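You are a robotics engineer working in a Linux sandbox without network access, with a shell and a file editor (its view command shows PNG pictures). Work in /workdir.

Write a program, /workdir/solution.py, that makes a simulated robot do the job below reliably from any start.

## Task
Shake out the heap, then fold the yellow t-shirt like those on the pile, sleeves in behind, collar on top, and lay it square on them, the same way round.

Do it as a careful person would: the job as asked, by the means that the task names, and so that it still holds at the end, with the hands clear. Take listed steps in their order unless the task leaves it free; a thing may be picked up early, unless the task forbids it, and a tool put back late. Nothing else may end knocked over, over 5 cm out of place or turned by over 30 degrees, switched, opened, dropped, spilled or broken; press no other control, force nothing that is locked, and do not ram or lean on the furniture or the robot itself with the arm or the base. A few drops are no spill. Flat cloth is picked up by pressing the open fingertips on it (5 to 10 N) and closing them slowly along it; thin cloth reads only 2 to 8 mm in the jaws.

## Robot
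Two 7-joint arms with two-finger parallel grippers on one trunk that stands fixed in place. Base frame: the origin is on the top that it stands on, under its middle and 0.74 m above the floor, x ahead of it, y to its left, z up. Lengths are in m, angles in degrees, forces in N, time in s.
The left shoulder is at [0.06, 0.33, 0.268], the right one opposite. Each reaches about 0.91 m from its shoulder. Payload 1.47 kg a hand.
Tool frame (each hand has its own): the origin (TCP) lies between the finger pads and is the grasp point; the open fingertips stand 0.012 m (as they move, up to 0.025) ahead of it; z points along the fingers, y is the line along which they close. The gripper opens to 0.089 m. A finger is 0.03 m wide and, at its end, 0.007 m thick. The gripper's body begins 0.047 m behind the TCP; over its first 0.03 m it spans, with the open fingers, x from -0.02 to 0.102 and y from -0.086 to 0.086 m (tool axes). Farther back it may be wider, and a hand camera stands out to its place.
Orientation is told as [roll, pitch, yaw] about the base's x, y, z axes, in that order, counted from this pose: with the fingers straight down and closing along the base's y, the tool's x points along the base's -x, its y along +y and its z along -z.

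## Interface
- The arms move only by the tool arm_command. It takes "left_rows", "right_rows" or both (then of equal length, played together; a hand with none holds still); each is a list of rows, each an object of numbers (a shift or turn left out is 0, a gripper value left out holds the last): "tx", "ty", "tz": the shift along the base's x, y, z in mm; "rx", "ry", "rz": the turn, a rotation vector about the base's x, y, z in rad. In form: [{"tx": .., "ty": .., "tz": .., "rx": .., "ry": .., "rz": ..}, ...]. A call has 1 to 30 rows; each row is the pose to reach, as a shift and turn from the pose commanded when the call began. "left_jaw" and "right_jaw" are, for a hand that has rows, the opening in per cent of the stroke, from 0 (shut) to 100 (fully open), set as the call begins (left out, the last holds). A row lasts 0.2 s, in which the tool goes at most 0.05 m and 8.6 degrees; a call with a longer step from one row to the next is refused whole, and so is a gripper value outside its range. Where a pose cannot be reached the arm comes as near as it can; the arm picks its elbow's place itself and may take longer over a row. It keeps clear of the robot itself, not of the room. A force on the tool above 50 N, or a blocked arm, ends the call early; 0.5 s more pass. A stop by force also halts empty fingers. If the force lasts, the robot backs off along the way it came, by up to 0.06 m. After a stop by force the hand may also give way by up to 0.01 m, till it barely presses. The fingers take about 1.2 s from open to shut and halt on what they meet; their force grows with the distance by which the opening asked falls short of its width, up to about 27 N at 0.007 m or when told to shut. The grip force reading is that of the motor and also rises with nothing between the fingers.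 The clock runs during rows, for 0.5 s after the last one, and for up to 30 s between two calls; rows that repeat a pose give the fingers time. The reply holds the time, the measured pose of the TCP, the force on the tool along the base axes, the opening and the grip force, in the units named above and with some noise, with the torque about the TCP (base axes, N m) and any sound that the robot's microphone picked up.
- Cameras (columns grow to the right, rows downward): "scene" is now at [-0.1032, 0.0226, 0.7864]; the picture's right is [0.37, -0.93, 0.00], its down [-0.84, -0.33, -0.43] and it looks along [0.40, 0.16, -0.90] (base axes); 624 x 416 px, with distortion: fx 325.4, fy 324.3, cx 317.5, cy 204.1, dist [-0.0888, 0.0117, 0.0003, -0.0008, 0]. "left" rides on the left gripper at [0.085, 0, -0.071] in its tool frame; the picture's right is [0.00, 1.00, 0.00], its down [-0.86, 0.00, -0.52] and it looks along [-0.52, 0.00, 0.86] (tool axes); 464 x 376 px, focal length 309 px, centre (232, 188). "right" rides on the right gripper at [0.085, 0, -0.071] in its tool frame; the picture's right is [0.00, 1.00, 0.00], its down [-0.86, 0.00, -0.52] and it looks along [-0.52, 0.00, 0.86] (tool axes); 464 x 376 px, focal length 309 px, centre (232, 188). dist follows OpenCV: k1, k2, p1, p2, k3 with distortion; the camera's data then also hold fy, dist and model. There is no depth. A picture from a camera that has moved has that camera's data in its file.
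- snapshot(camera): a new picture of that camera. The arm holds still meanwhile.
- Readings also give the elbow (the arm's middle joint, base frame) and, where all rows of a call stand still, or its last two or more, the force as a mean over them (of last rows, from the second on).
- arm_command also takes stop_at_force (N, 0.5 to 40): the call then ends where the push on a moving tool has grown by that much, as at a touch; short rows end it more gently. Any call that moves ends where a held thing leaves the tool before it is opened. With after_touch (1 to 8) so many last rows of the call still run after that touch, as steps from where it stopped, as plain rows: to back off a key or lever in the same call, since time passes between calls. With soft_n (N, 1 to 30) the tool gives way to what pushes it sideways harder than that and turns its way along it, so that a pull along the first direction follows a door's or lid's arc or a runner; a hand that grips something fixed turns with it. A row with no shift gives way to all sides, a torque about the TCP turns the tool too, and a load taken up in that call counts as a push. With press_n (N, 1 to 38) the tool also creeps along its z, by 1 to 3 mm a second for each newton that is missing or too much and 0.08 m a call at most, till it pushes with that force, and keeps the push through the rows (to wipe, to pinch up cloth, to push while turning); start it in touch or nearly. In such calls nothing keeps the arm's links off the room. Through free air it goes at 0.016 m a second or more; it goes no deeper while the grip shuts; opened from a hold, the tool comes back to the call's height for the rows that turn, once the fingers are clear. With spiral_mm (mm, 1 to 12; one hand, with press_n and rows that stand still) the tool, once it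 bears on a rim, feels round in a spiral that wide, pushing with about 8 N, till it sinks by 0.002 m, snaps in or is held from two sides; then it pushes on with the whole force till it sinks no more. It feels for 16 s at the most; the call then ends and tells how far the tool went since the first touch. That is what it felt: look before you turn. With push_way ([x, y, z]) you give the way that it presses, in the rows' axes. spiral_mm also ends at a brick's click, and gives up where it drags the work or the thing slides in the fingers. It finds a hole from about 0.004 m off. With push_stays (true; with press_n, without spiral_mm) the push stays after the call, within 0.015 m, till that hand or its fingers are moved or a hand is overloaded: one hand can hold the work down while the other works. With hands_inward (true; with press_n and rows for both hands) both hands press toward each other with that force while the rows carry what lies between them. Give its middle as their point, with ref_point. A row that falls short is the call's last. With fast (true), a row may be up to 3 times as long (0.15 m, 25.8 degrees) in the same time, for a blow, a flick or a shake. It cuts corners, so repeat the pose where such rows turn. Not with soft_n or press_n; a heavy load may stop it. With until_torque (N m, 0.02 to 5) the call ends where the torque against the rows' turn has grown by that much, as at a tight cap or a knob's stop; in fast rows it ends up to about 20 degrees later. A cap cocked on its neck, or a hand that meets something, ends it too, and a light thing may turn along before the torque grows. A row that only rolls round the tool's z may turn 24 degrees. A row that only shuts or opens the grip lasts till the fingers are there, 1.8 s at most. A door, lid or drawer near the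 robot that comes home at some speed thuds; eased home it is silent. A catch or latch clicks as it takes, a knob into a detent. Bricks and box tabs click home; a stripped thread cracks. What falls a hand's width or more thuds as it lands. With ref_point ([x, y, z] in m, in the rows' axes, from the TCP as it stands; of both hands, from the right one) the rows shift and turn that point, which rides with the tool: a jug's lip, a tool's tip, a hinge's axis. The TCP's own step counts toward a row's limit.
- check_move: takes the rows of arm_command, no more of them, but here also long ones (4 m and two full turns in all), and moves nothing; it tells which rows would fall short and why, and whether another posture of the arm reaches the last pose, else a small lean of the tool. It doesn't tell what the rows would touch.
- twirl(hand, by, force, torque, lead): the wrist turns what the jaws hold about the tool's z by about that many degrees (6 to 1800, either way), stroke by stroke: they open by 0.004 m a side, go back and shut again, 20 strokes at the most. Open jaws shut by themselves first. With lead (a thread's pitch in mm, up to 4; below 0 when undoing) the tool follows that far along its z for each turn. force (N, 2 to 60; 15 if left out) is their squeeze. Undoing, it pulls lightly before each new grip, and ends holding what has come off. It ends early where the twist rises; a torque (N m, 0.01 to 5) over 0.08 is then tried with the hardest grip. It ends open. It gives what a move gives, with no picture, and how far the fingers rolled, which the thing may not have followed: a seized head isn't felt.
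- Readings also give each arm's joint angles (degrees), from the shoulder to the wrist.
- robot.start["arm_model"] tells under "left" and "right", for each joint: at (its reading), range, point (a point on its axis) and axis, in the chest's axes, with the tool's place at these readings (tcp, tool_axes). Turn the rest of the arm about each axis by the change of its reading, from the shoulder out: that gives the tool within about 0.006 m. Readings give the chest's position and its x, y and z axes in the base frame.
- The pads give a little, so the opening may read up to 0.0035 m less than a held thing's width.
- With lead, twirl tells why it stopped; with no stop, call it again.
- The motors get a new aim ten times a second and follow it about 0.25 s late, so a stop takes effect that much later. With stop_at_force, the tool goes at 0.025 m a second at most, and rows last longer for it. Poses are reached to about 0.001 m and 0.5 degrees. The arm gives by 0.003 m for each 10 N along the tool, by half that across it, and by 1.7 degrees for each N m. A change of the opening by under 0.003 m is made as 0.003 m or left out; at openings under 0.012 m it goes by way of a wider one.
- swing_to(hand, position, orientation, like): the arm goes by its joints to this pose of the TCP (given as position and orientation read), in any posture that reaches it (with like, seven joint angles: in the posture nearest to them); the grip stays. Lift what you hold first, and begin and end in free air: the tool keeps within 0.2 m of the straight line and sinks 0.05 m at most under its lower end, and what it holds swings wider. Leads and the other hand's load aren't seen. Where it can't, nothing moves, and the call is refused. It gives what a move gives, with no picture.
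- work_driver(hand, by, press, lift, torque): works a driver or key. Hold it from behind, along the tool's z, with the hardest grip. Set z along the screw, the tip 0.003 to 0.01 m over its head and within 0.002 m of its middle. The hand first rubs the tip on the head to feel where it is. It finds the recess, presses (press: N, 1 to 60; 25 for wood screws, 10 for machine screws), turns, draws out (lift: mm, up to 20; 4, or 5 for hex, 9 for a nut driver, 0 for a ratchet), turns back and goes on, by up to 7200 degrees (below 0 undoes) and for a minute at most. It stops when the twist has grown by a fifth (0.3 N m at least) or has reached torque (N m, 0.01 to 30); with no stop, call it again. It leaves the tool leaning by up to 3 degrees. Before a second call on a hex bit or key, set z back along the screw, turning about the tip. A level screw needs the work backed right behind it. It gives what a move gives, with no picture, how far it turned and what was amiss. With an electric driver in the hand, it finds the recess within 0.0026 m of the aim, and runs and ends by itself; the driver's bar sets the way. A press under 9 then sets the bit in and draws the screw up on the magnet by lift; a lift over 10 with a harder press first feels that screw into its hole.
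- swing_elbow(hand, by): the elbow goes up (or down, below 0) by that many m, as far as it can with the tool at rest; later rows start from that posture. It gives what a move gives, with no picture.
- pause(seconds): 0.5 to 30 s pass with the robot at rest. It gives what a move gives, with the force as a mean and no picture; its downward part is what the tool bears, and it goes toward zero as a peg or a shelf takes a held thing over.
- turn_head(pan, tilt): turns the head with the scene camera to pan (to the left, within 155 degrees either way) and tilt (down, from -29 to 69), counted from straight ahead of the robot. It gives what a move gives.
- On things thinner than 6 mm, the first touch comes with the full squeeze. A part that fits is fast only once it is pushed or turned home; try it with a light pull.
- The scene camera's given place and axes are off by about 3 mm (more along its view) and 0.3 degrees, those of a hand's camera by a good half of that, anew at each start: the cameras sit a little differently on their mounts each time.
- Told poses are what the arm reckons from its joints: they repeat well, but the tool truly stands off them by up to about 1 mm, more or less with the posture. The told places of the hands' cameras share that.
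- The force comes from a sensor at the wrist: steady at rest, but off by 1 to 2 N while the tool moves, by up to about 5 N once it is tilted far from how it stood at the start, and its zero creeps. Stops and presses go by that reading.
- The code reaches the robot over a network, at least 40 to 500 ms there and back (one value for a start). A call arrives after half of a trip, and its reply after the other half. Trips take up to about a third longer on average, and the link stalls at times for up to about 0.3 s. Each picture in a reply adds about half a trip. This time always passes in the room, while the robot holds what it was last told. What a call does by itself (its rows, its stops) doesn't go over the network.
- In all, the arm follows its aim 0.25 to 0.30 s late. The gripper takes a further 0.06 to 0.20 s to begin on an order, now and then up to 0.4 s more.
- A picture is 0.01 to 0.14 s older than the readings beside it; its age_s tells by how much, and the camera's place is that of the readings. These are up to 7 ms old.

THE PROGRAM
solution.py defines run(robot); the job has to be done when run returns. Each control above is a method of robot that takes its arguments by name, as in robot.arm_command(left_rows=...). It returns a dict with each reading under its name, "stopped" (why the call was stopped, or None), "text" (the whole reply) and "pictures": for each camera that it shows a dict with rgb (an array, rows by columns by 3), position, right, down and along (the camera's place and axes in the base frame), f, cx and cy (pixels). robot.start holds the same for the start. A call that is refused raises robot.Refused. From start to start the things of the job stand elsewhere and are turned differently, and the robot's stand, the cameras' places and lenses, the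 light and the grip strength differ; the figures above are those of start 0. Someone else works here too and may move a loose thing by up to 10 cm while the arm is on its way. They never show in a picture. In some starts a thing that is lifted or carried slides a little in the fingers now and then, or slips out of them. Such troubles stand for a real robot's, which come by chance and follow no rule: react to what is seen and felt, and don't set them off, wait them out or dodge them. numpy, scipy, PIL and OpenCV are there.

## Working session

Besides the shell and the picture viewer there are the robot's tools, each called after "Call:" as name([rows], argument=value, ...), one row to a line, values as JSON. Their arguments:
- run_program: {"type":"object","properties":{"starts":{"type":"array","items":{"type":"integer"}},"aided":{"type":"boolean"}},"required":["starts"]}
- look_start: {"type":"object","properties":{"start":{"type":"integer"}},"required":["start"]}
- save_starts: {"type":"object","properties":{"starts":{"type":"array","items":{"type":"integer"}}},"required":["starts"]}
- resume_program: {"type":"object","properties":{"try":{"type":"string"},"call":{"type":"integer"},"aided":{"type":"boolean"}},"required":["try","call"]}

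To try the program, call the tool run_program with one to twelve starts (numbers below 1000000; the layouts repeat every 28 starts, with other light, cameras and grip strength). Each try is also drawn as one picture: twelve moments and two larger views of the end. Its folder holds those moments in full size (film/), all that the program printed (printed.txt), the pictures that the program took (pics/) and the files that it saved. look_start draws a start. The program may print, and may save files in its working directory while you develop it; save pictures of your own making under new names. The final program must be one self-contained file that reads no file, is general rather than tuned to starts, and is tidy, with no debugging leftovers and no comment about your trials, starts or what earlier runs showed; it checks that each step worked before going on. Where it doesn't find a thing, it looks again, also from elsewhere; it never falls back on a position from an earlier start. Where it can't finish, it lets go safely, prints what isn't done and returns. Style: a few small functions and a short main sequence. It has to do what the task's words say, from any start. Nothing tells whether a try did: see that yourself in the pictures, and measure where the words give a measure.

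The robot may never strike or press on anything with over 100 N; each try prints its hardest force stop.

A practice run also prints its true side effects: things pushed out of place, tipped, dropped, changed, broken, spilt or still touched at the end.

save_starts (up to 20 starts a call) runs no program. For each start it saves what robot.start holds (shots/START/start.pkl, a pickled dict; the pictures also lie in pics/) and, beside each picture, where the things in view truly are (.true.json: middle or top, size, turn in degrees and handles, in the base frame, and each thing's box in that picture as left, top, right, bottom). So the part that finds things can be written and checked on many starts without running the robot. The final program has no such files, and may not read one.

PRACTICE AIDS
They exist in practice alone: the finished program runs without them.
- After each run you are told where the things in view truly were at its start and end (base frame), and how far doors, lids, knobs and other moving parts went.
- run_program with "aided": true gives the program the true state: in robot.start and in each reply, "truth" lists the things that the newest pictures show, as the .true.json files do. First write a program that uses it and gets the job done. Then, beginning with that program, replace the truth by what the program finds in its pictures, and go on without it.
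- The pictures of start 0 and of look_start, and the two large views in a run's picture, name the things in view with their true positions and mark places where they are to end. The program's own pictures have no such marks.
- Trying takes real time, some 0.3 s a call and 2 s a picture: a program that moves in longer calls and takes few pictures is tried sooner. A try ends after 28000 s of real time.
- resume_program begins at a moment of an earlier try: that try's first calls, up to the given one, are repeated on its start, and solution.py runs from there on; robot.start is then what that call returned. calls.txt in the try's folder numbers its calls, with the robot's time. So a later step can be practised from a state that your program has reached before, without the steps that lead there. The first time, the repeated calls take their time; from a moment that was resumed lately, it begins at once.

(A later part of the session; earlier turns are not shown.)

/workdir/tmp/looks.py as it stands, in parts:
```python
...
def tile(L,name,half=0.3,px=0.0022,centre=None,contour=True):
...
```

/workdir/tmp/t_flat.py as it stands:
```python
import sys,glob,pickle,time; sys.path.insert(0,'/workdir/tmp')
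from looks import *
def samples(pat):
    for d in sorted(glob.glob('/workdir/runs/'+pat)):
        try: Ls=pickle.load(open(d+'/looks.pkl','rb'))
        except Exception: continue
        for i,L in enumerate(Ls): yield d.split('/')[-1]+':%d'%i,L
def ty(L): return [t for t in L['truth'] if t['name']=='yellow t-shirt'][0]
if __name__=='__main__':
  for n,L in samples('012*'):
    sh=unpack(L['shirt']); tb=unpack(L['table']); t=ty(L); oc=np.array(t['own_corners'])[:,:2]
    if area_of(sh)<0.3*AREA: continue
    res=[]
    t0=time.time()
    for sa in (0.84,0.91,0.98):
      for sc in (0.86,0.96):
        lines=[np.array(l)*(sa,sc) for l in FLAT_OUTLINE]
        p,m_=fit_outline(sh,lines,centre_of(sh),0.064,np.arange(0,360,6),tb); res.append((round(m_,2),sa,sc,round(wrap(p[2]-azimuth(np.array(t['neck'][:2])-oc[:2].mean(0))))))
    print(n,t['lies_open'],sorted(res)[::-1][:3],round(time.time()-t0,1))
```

```bash
cd /workdir; python3 tmp/seq.py '03[3-6]_start*' | awk '{printf "L%02d ", $1%28; print}' | sort | cut -c1-230; python3 tmp/t_flatq.py '035_start*' '036_start*'
```

```text
L00 364 0:a21 S0+S1 0.45 | 1:a59 H1+H0(hem) 0.29 | 2:a81 MID | 3:a55 CREASE | 4:a31
L00 392 0:a20 S0+S1 0.44 | 1:a59 H1+H0(hem) 0.27 | 2:a70 H1+N 0.36 | 3:a64 H1+H0(hem) !the hands cannot g | 4:a64 H1+H0(hem) !a move of the arms | 5:a60 | 6:a34 H1+N 0.43 | 7:a53 H0+S1(hem) 0.35 | 8:a82 MID | 9:a47 CREASE !the han
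L01 365 0:a20 S0+S1 0.44 | 1:a61 H1+H0(hem) 0.30 | 2:a75 MID | 3:a50 CREASE | 4:a27
L02 366 0:a20 S0+S1 0.43 | 1:a63 H1+H0(hem) 0.29 | 2:a79 MID | 3:a54 CREASE | 4:a29
L03 367 0:a21 S0+S1 0.43 | 1:a64 H1+H0(hem) 0.29 | 2:a83 MID | 3:a54 CREASE | 4:a31
L03 395 0:a21 S0+S1 0.43 | 1:a63 H1+H0(hem) 0.30 | 2:a80 MID | 3:a52 CREASE | 4:a29 | 5:a37 N+H0 0.46 | 6:a62 H1+H0(hem) 0.28 | 7:a71 MID | 8:a47 CREASE !the hands cannot g | 9:a47 CREASE | 10:a33
L04 340 0:a21 S0+S1 0.43 | 1:a57 H1+H0(hem) 0.30 | 2:a77 MID | 3:a54 CREASE | 4:a32 | 5:a31
L05 341 0:a21 S0+S1 0.42 | 1:a63 H1+H0(hem) 0.30 | 2:a86 MID | 3:a54 CREASE | 4:a33 | 5:a32
L05 369 0:a21 S0+S1 0.43 | 1:a64 H1+H0(hem) 0.30 | 2:a82 MID | 3:a57 CREASE | 4:a29
L06 342 0:a21 S0+S1 0.43 | 1:a66 H1+H0(hem) 0.30 | 2:a88 MID | 3:a53 CREASE | 4:a32
L06 370 0:a20 S0+S1 0.43 | 1:a64 H1+H0(hem) 0.29 | 2:a78 MID | 3:a52 CREASE | 4:a30
L06 398 0:a21 S0+S1 0.43 | 1:a65 H1+H0(hem) 0.29 | 2:a83 MID | 3:a53 CREASE | 4:a28 | 5:a38 ?+H0 0.45 | 6:a36 ?+H0 0.45 | 7:a36 ?+H0 0.45 | 8:a44 ?+H0 0.28 | 9:a65 ?+S0(hem) 0.37 | 10:a81 MID | 11:a55 ?+? 0.34 | 12:a63 ?+H1(hem) 0
L07 343 0:a20 S0+S1 0.40 | 1:a62 H1+H0(hem) 0.30 | 2:a73 MID | 3:a50 CREASE | 4:a30
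L08 344 0:a21 S0+S1 0.44 | 1:a68 H1+H0(hem) 0.30 | 2:a93 MID | 3:a54 CREASE | 4:a32 | 5:a28 | 6:a28 | 7:a28
L08 372 0:a21 S0+S1 0.44 | 1:a69 H1+H0(hem) 0.30 | 2:a98 MID | 3:a55 CREASE | 4:a30
L08 400 0:a21 S0+S1 0.44 | 1:a70 H1+H0(hem) 0.29 | 2:a99 MID | 3:a56 CREASE | 4:a31 | 5:a36 ?+H1 0.36 | 6:a57 H0+H1(hem) 0.30 | 7:a96 H0+H1(hem)(down) 0.28 | 8:a88 MID | 9:a54 CREASE !the hands cannot g | 10:a54 CREASE !the hands 
L09 345 0:a21 S0+S1 0.43 | 1:a63 H1+H0(hem) 0.30 | 2:a75 MID | 3:a53 CREASE | 4:a33 | 5:a32 | 6:a32
L09 373 0:a21 S0+S1 0.44 | 1:a66 H1+H0(hem) 0.26 | 2:a82 MID | 3:a51 CREASE | 4:a28
L09 401 0:a21 S0+S1 0.44 | 1:a64 H1+H0(hem) 0.28 | 2:a84 MID | 3:a51 CREASE | 4:a29 | 5:a38 N+H0 0.45 | 6:a69 H1+H0(hem) 0.29 | 7:a86 MID | 8:a52 CREASE | 9:a30
L10 346 0:a21 S0+S1 0.43 | 1:a66 H1+H0(hem) 0.29 | 2:a81 MID | 3:a52 CREASE | 4:a33 | 5:a33 | 6:a31
L10 402 0:a21 S0+S1 0.43 | 1:a60 H1+H0(hem) 0.29 | 2:a82 MID | 3:a53 CREASE | 4:a28 | 5:a35 N+H0 0.45 | 6:a62 S0+H1 0.34 | 7:a78 H1+H0(hem) 0.26 | 8:a79 MID | 9:a60 S0+H0 0.49 | 10:a57 S1+H0 0.32 | 11:a69 N+S0 !a move of the arms 
L11 347 0:a21 S0+S1 0.43 | 1:a64 H1+H0(hem) 0.31 | 2:a82 MID | 3:a53 CREASE | 4:a34 | 5:a33
L12 348 0:a21 S0+S1 0.43 | 1:a66 H1+H0(hem) 0.30 | 2:a77 MID | 3:a51 CREASE | 4:a32 | 5:a30
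L13 349 0:a21 S0+S1 0.44 | 1:a56 H1+H0(hem) 0.29 | 2:a74 MID | 3:a54 CREASE | 4:a33 | 5:a32
L13 405 0:a20 S0+S1 0.43 | 1:a60 H1+H0(hem) 0.29 | 2:a79 MID | 3:a54 CREASE | 4:a30 | 5:a32 N+H0 0.45 | 6:a56 H1+H0(hem) 0.27 | 7:a65 H1+N 0.40 | 8:a59 H0+S1(hem) 0.34 | 9:a83 MID | 10:a48 CREASE | 11:a30
L14 350 0:a21 S0+S1 0.43 | 1:a65 H1+H0(hem) 0.29 | 2:a87 MID | 3:a55 CREASE | 4:a34 | 5:a32
L14 378 0:a21 S0+S1 0.43 | 1:a62 H1+H0(hem) 0.29 | 2:a71 MID | 3:a49 CREASE | 4:a34 | 5:a34 | 6:a33 | 7:a33
L14 406 0:a21 S0+S1 0.43 | 1:a66 H1+H0(hem) 0.30 | 2:a80 MID | 3:a51 CREASE | 4:a29 | 5:a36 N+H0 0.38 | 6:a63 MID | 7:a49 ?+S0 0.37 | 8:a43 H1+S0 0.33 | 9:a71 H1+H0(hem) 0.26 | 10:a92 MID | 11:a53 CREASE | 12:a30
L15 351 0:a20 S0+S1 0.44 | 1:a65 H1+H0(hem) 0.28 | 2:a83 MID | 3:a53 CREASE | 4:a33 | 5:a32
L15 379 0:a21 S0+S1 0.43 | 1:a65 H1+H0(hem) 0.28 | 2:a84 MID | 3:a53 CREASE | 4:a31
L16 380 0:a21 S0+S1 0.43 | 1:a64 H1+H0(hem) 0.30 | 2:a81 MID | 3:a52 | 4:a52 CREASE | 5:a28 | 6:a28
L16 408 0:a21 S0+S1 0.43 | 1:a65 H1+H0(hem) 0.30 | 2:a82 MID | 3:a53 | 4:a53 CREASE | 5:a29 | 6:a32 ?+H1 0.43 | 7:a47 ?+? 0.43 | 8:a42 ?+? 0.44 | 9:a48 ?+H0 0.28 | 10:a57 ?+?(hem) 0.34 | 11:a44 ?+N 0.46 | 12:a38 ?+? 0.46 | 13:a42 
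L17 353 0:a20 S0+S1 0.42 | 1:a65 H1+H0(hem) 0.29 | 2:a85 MID | 3:a53 CREASE | 4:a29
L18 354 0:a21 S0+S1 0.43 | 1:a65 H1+H0(hem) 0.25 | 2:a78 MID | 3:a49 CREASE | 4:a28
L18 382 0:a21 S0+S1 0.44 | 1:a64 H1+H0(hem) 0.28 | 2:a79 MID | 3:a55 CREASE | 4:a28
L18 410 0:a20 S0+S1 0.43 | 1:a64 H1+H0(hem) 0.29 | 2:a80 MID | 3:a51 CREASE | 4:a28 | 5:a35 N+H0 0.40 | 6:a62 S0+H1 0.34 | 7:a85 H1+H0(hem) 0.25 | 8:a63 H1+N(hem) 0.34 | 9:a47 H0+S1(hem) 0.31 | 10:a52 S0+S1 0.32 | 11:a77 MID | 12:
L19 355 0:a21 S0+S1 0.43 | 1:a57 H1+H0(hem) 0.30 | 2:a87 MID | 3:a52 CREASE | 4:a28
L19 383 0:a21 S0+S1 0.43 | 1:a57 H1+H0(hem) 0.29 | 2:a84 MID | 3:a51 CREASE | 4:a28
L19 411 0:a21 S0+S1 0.43 | 1:a59 H1+H0(hem) 0.29 | 2:a85 MID | 3:a53 CREASE | 4:a30 | 5:a31 N+H0 0.43 | 6:a60 S0+H1(hem) 0.34 | 7:a84 MID | 8:a57 S0+? 0.40 !the cloth slipped  | 9:a37 S0+S1 0.42 | 10:a66 H1+H0(hem) 0.28 | 11:a84 M
L21 357 0:a21 S0+S1 0.44 | 1:a63 H1+H0(hem) 0.28 | 2:a78 MID | 3:a51 CREASE | 4:a30
L22 358 0:a21 S0+S1 0.44 | 1:a57 H1+H0(hem) 0.29 | 2:a73 MID | 3:a53 CREASE | 4:a28
L23 359 0:a21 S0+S1 0.43 | 1:a66 H1+H0(hem) 0.29 | 2:a87 MID | 3:a52 CREASE | 4:a28
L24 360 0:a20 S0+S1 0.45 | 1:a55 H1+H0(hem) 0.29 | 2:a75 MID | 3:a54 CREASE | 4:a32
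L25 361 0:a21 S0+S1 0.44 | 1:a60 H1+H0(hem) 0.29 | 2:a81 MID | 3:a51 N+? 0.30 !the cloth slipped  | 4:a36 S0+? 0.43 | 5:a58 H1+H0(hem) 0.29 | 6:a79 MID | 7:a52 CREASE | 8:a30
L26 362 0:a21 S0+S1 0.43 | 1:a58 H1+H0(hem) 0.28 | 2:a84 MID | 3:a55 CREASE | 4:a32
L26 418 0:a21 S0+S1 0.44 | 1:a59 H1+H0(hem) 0.30 | 2:a85 MID | 3:a34 H1+? 0.29 | 4:a54 ?+H1 0.34 | 5:a43 ?+N 0.26 | 6:a46 ?+?(hem) !the fingers did no | 7:a46 H1+? 0.36 | 8:a74 H1+H0(hem) 0.31 | 9:a81 MID | 10:a34 H1+? 0.29 | 11:a
L27 363 0:a21 S0+S1 0.20 | 1:a48 H1+H0(hem) 0.27 | 2:a86 MID | 3:a52 CREASE | 4:a29
L27 391 0:a21 S0+S1 0.43 | 1:a64 H1+H0(hem) 0.30 | 2:a84 MID | 3:a53 CREASE | 4:a29
```

View /workdir/tmp/a.png

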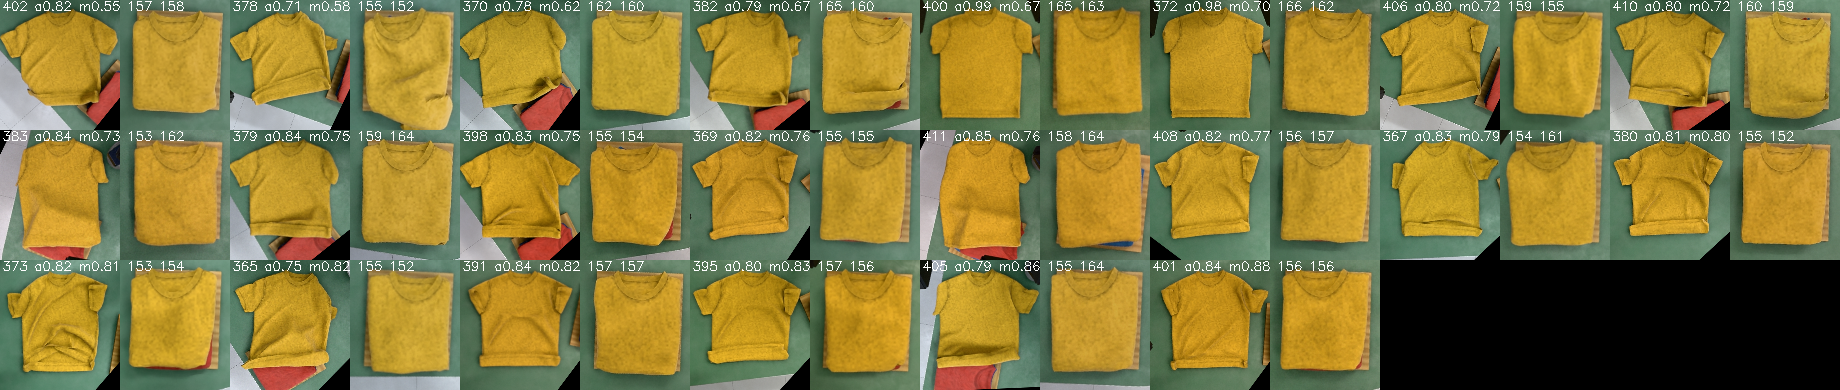

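```bash
cd /workdir; for s in 035_start372 036_start400 035_start391 036_start395 036_start401 035_start380 036_start406 035_start378 036_start410 035_start382 036_start402 035_start370 036_start398; do echo $s; grep -E "plan_lay|before let_go|after pull_taut" runs/$s/log.txt | sed -n 4,6p | cut -c1-300; done; python3 - <<'E'
import sys; sys.path.insert(0,'/workdir/tmp')
from looks import *
rows=[]
for d in ['035_start372','035_start391','036_start395','036_start401','035_start380','036_start406','035_start378','036_start410','035_start382','036_start402','035_start370','036_start398']:
    Ls=pickle.load(open('/workdir/runs/'+d+'/looks.pkl','rb'))
    rows.append(tile(Ls[2],d[-3:],half=0.33,px=0.0015,contour=False))
cv2.imwrite('/workdir/tmp/a.png',np.vstack([np.hstack(rows[i:i+4]) for i in (0,4,8)]))
E
```

```text
035_start372
[47 116 r634] after pull_taut l [0.278, 0.14, 0.495, 20.0, 0.0, 0.0] gap=0.0032 F=[0.3, -0.7, -0.4] q=[62, -24, -12, 90, -6, 114, 68] | r [0.378, -0.139, 0.495, 19.8, 0.0, 0.0] gap=0.0025 F=[-0.9, 1.0, -0.5] q=[10, -9, 17, 76, 3, 112, 9] |
[48 119 r660] plan_lay -> [[0.57, -0.12, 20.0], 1]
[49 125 r704] before let_go l [0.519, 0.019, 0.01, 20.282, 0.0, 0.0] gap=0.0036 F=[0.2, -0.9, -0.1] q=[45, 32, -12, 108, 9, 41, 48] | r [0.621, -0.259, 0.01, 20.082, 0.0, 0.0] gap=0.0025 F=[-0.7, 0.5, -0.2] q=[10, 33, -3, 105, 2, 42, -15] |
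036_start400
[47 123 r654] after pull_taut l [0.298, 0.142, 0.495, 11.899, 0.0, 0.0] gap=0.0023 F=[0.7, -1.4, -0.1] q=[55, -22, -11, 88, -5, 114, 56] | r [0.358, -0.139, 0.495, 11.9, 0.0, 0.0] gap=0.0030 F=[-0.7, 1.6, -0.1] q=[6, -13, 20, 80, 5, 113, 16] |
[48 126 r680] plan_lay -> [[0.58, -0.11, 20.0], 1]
[49 132 r732] before let_go l [0.531, 0.025, 0.01, 19.868, 0.0, 0.0] gap=0.0023 F=[0.8, -1.9, 0.6] q=[40, 32, -8, 106, 6, 41, 49] | r [0.629, -0.245, 0.01, 19.869, 0.0, 0.0] gap=0.0030 F=[-0.6, 1.9, 0.5] q=[9, 35, -1, 102, 0, 43, -11] |
035_start391
[48 102 r497] after pull_taut l [0.298, 0.152, 0.492, 9.499, 0.0, 0.0] gap=0.0032 F=[0.4, -0.9, -0.2] q=[36, -22, 1, 89, 0, 113, 46] | r [0.348, -0.146, 0.492, 9.599, 0.0, 0.0] gap=0.0024 F=[-0.3, 1.0, -0.2] q=[-21, -20, 36, 83, 13, 113, 9] |
[49 104 r518] plan_lay -> [[0.52, -0.09, -15.0], 1]
[50 110 r561] before let_go l [0.559, 0.056, 0.01, -15.073, 0.0, 0.0] gap=0.0032 F=[0.0, -1.0, 1.8] q=[34, 34, -6, 104, 5, 43, 10] | r [0.481, -0.236, 0.01, -14.974, 0.0, 0.0] gap=0.0024 F=[-0.4, 1.4, 0.6] q=[-105, -28, 119, 135, 42, 38, -2] |
036_start395
[49 104 r631] after pull_taut l [0.325, 0.146, 0.496, -0.099, 0.0, 0.0] gap=0.0028 F=[0.2, -1.2, -0.2] q=[17, -18, 12, 85, 4, 113, 30] | r [0.324, -0.15, 0.496, 0.303, 0.0, 0.0] gap=0.0043 F=[-0.2, 1.1, -0.6] q=[-9, -22, 28, 85, 11, 114, 22] |
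[50 106 r655] plan_lay -> [[0.54, -0.03, -5.0], 1]
[51 112 r705] before let_go l [0.553, 0.117, 0.01, -5.038, 0.0, 0.0] gap=0.0028 F=[-0.3, -1.6, 0.9] q=[14, 29, 10, 112, -8, 39, 24] | r [0.527, -0.177, 0.01, -4.636, 0.0, 0.0] gap=0.0043 F=[0.0, 1.3, 0.4] q=[-18, 27, 37, 122, -27, 38, 42] |
036_start401
[48 102 r615] after pull_taut l [0.318, 0.142, 0.496, 4.4, 0.0, 0.0] gap=0.0031 F=[-0.2, -1.4, -0.4] q=[30, -18, 4, 86, 1, 113, 39] | r [0.339, -0.14, 0.496, 4.3, 0.0, 0.0] gap=0.0028 F=[0.1, 1.3, 0.0] q=[24, -15, 8, 83, 2, 112, 28] |
[49 105 r644] plan_lay -> [[0.52, -0.1, -15.0], 1]
[50 111 r709] before let_go l [0.557, 0.037, 0.01, -14.875, 0.0, 0.0] gap=0.0031 F=[-0.4, -1.8, 0.2] q=[28, 35, 2, 102, -2, 43, 17] | r [0.483, -0.237, 0.01, -14.975, 0.0, 0.0] gap=0.0028 F=[0.3, 1.5, 1.1] q=[8, 14, 4, 136, -2, 30, 30] |
035_start380
[49 98 r477] after pull_taut l [0.324, 0.149, 0.498, 1.7, 0.0, 0.0] gap=0.0024 F=[-0.1, -1.6, 0.0] q=[-2, -20, 24, 84, 9, 114, 26] | r [0.332, -0.148, 0.498, 1.9, 0.0, 0.0] gap=0.0033 F=[-0.1, 1.9, -0.3] q=[-17, -21, 33, 83, 12, 115, 18] |
[50 101 r501] plan_lay -> [[0.55, 0.0, 0.0], 1]
[51 106 r549] before let_go l [0.55, 0.148, 0.01, 0.098, 0.0, 0.0] gap=0.0024 F=[-0.3, -1.3, 0.9] q=[-5, 30, 26, 116, -20, 40, 35] | r [0.55, -0.148, 0.01, 0.298, 0.0, 0.0] gap=0.0033 F=[0.3, 1.9, 1.3] q=[-20, 35, 43, 114, -35, 44, 44] |
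036_start406
[48 102 r547] after pull_taut l [0.278, 0.145, 0.498, 19.599, 0.0, 0.0] gap=0.0028 F=[0.6, -1.2, -0.4] q=[7, -26, 20, 89, 9, 115, 48] | r [0.379, -0.141, 0.498, 19.7, 0.0, 0.0] gap=0.0024 F=[-0.3, 1.6, -0.6] q=[-15, -11, 37, 76, 7, 113, 4] |
[49 105 r576] plan_lay -> [[0.51, -0.09, -15.0], 1]
[50 111 r628] before let_go l [0.549, 0.056, 0.07, -14.825, 0.0, 0.0] gap=0.0028 F=[-0.4, -1.2, -0.3] q=[14, 27, 17, 105, -10, 50, 22] | r [0.471, -0.236, 0.07, -14.724, 0.0, 0.0] gap=0.0024 F=[0.5, 2.0, 0.0] q=[-90, -16, 103, 137, 23, 42, 10] |
035_start378
[48 104 r512] after pull_taut l [0.291, 0.141, 0.497, 15.4, 0.0, 0.0] gap=0.0032 F=[0.5, -1.1, -0.1] q=[1, -25, 23, 87, 10, 116, 42] | r [0.368, -0.139, 0.497, 15.801, 0.0, 0.0] gap=0.0036 F=[-0.5, 1.4, -0.1] q=[57, -10, -20, 77, -4, 113, 20] |
[49 106 r536] plan_lay -> [[0.5, -0.1, -15.0], 1]
[50 113 r587] before let_go l [0.536, 0.036, 0.053, -15.136, 0.0, 0.0] gap=0.0032 F=[-0.5, -0.4, -0.1] q=[9, 30, 25, 106, -17, 48, 28] | r [0.464, -0.236, 0.01, -14.735, 0.0, 0.0] gap=0.0036 F=[-0.2, 0.9, 1.3] q=[44, 13, -30, 140, 12, 29, 19] |
036_start410
[49 102 r588] after pull_taut l [0.374, 0.135, 0.498, -18.6, 0.0, 0.0] gap=0.0042 F=[-0.8, -1.6, -0.2] q=[8, -9, 19, 76, 3, 113, 10] | r [0.282, -0.135, 0.498, -18.6, 0.0, 0.0] gap=0.0042 F=[0.5, 2.3, -0.1] q=[1, -26, 24, 88, 11, 116, 46] |
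[50 105 r607] plan_lay -> [[0.5, 0.07, 10.0], 1]
[51 110 r664] before let_go l [0.475, 0.211, 0.07, 10.284, 0.0, 0.0] gap=0.0034 F=[0.2, -1.8, 0.0] q=[-14, 6, 29, 135, -5, 40, 30] | r [0.525, -0.071, 0.07, 10.284, 0.0, 0.0] gap=0.0042 F=[-0.1, 2.3, 0.1] q=[6, 24, 26, 112, -14, 48, 28] |
035_start382
[49 101 r462] after pull_taut l [0.375, 0.132, 0.498, -19.7, 0.0, 0.0] gap=0.0024 F=[-0.3, -1.2, -0.1] q=[-22, -13, 42, 76, 9, 113, 4] | r [0.281, -0.133, 0.498, -19.4, 0.0, 0.0] gap=0.0036 F=[0.4, 1.0, -0.4] q=[2, -25, 23, 87, 11, 116, 48] |
[50 104 r485] plan_lay -> [[0.5, 0.07, 10.0], 1]
[51 110 r530] before let_go l [0.471, 0.204, 0.07, 9.878, 0.0, 0.0] gap=0.0024 F=[-0.1, -0.7, -0.1] q=[-83, -32, 98, 133, 42, 50, -4] | r [0.519, -0.066, 0.034, 10.177, 0.0, 0.0] gap=0.0036 F=[-0.2, 0.7, -0.2] q=[8, 27, 24, 114, -16, 43, 31] |
036_start402
[50 116 r613] after pull_taut l [0.357, 0.139, 0.497, -11.9, 0.0, 0.0] gap=0.0036 F=[-0.5, -1.7, -0.3] q=[-8, -15, 30, 79, 8, 113, 13] | r [0.299, -0.141, 0.497, -11.399, 0.0, 0.0] gap=0.0040 F=[0.3, 1.7, -0.4] q=[7, -23, 20, 87, 8, 114, 40] |
[51 119 r638] plan_lay -> [[0.47, 0.04, 5.0], 1]
[52 125 r683] before let_go l [0.458, 0.183, 0.07, 4.909, 0.0, 0.0] gap=0.0036 F=[-0.1, -1.6, -0.3] q=[-43, 9, 63, 136, -12, 41, 35] | r [0.482, -0.103, 0.07, 5.41, 0.0, 0.0] gap=0.0040 F=[-0.2, 1.6, 0.5] q=[2, 14, 27, 124, -10, 43, 30] |
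035_start370
[48 99 r522] after pull_taut l [0.376, 0.134, 0.496, -20.098, 0.0, 0.0] gap=0.0035 F=[-0.8, -1.9, 0.2] q=[-28, -14, 47, 76, 10, 114, 2] | r [0.278, -0.139, 0.496, -19.5, 0.0, 0.0] gap=0.0035 F=[0.5, 2.0, 0.1] q=[4, -26, 22, 89, 10, 116, 48] |
[49 102 r553] plan_lay -> [[0.5, 0.07, 10.0], 1]
[50 108 r618] before let_go l [0.47, 0.209, 0.07, 9.566, 0.0, 0.0] gap=0.0035 F=[-0.1, -2.1, 0.6] q=[-82, -40, 94, 132, 50, 57, -9] | r [0.52, -0.071, 0.047, 10.164, 0.0, 0.0] gap=0.0035 F=[-0.2, 0.9, 0.8] q=[8, 25, 23, 114, -14, 44, 29] |
036_start398
[48 104 r625] after pull_taut l [0.376, 0.135, 0.498, -19.701, 0.0, 0.0] gap=0.0036 F=[-0.3, -1.6, -0.1] q=[-31, -15, 47, 76, 12, 114, 1] | r [0.281, -0.136, 0.498, -19.6, 0.0, 0.0] gap=0.0028 F=[0.6, 1.4, -0.2] q=[-1, -26, 24, 88, 12, 116, 46] |
[49 106 r649] plan_lay -> [[0.5, 0.06, 10.0], 1]
[50 112 r701] before let_go l [0.475, 0.201, 0.07, 9.658, 0.0, 0.0] gap=0.0036 F=[0.4, -1.4, 0.5] q=[-82, -48, 93, 130, 57, 63, -13] | r [0.525, -0.081, 0.07, 9.758, 0.0, 0.0] gap=0.0028 F=[-0.5, 1.4, -0.2] q=[4, 23, 26, 113, -14, 47, 28] |
```

View /workdir/tmp/a.png

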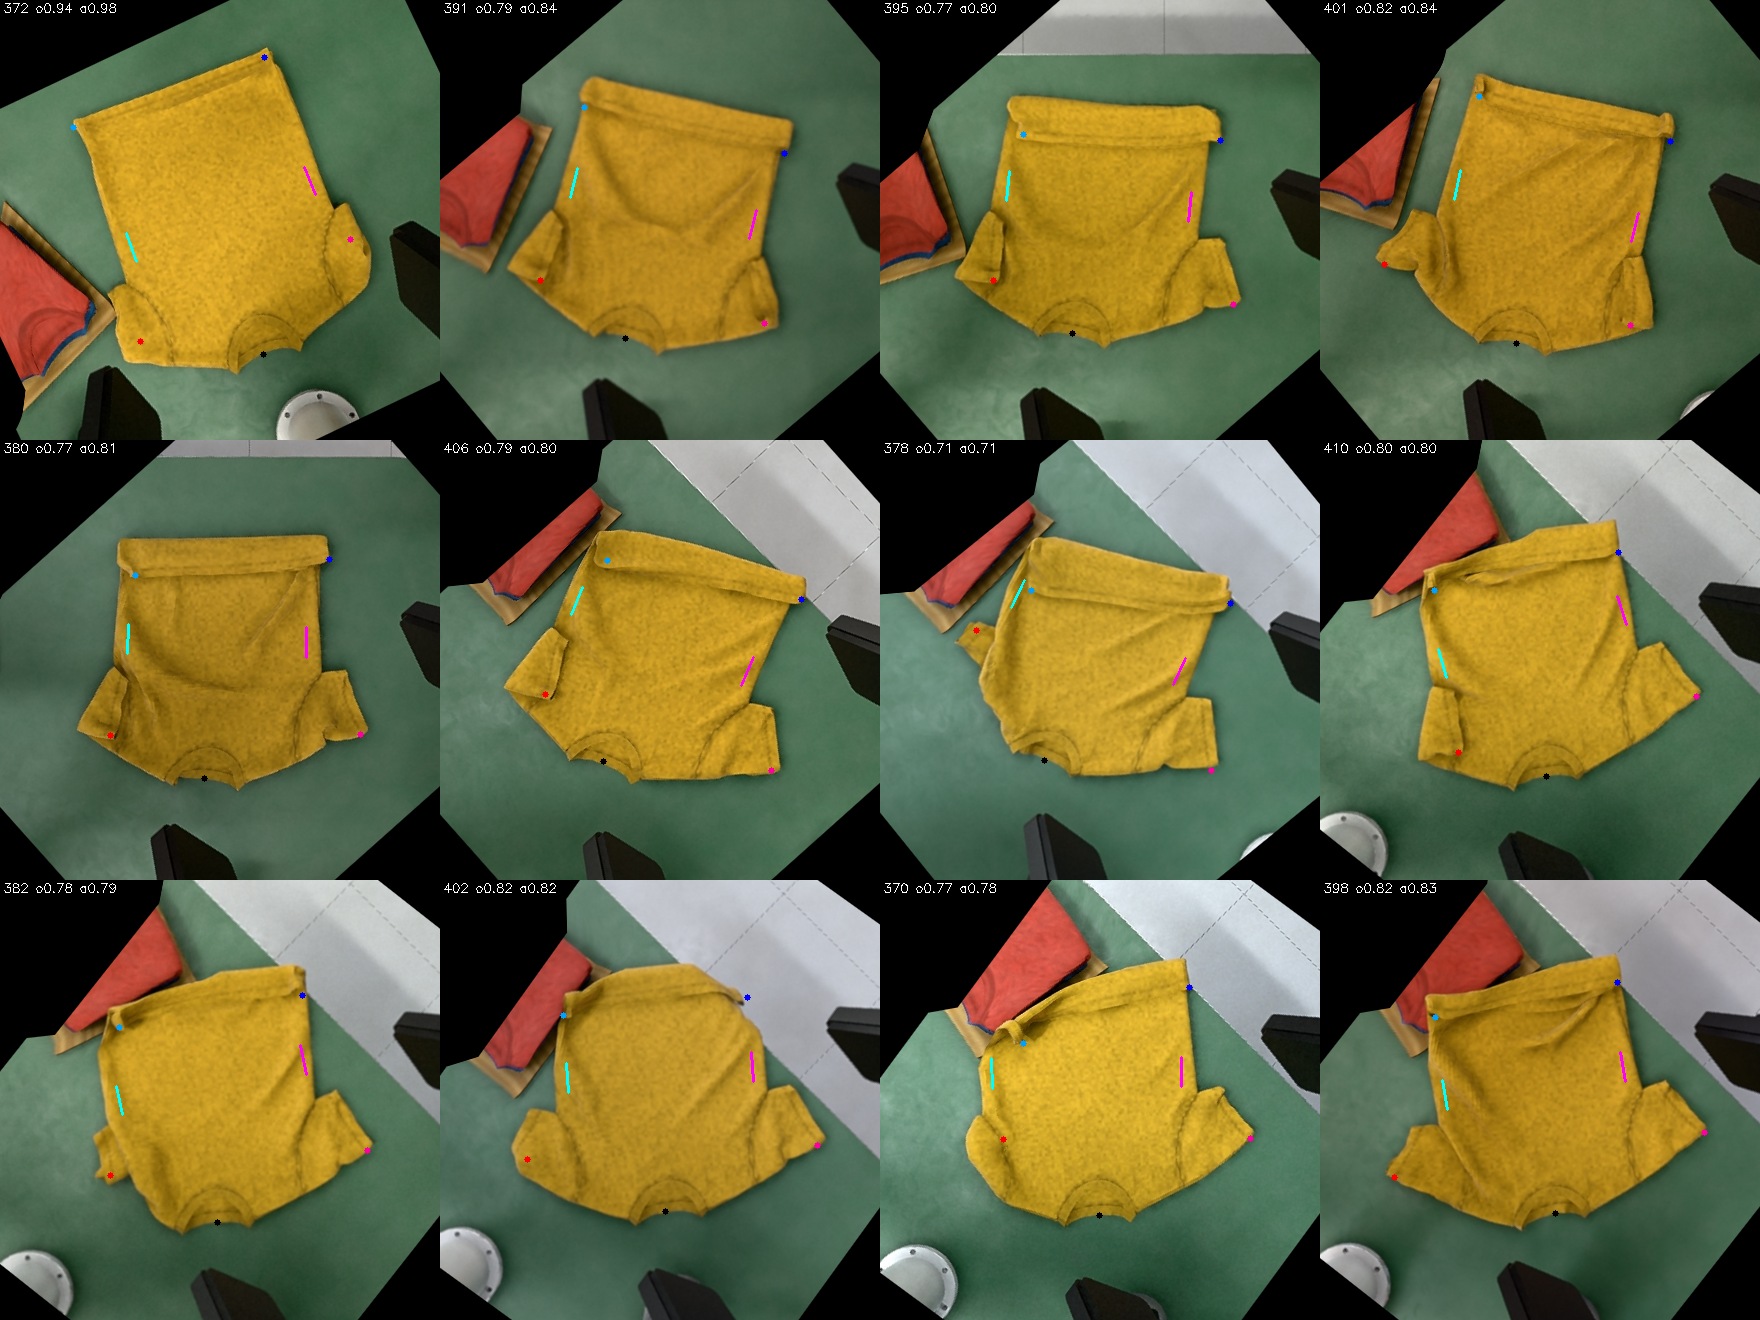

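```bash
cd /workdir; python3 - <<'E'
import sys; sys.path.insert(0,'/workdir/tmp')
from looks import *
rows=[]
for d,a in [('036_start398',5),('036_start408',6),('036_start402',5),('036_start410',5),('036_start405',5),('036_start411',5)]:
    Ls=pickle.load(open('/workdir/runs/'+d+'/looks.pkl','rb'))
    r=[tile(L,d[-3:]+':%d'%(a+i),half=0.3,px=0.0023) for i,L in enumerate(Ls[a:a+7])]
    rows.append(np.hstack(r+[r[0]*0]*(7-len(r))))
cv2.imwrite('/workdir/tmp/a.png',np.vstack(rows))
E
```

```text
(no output)
```

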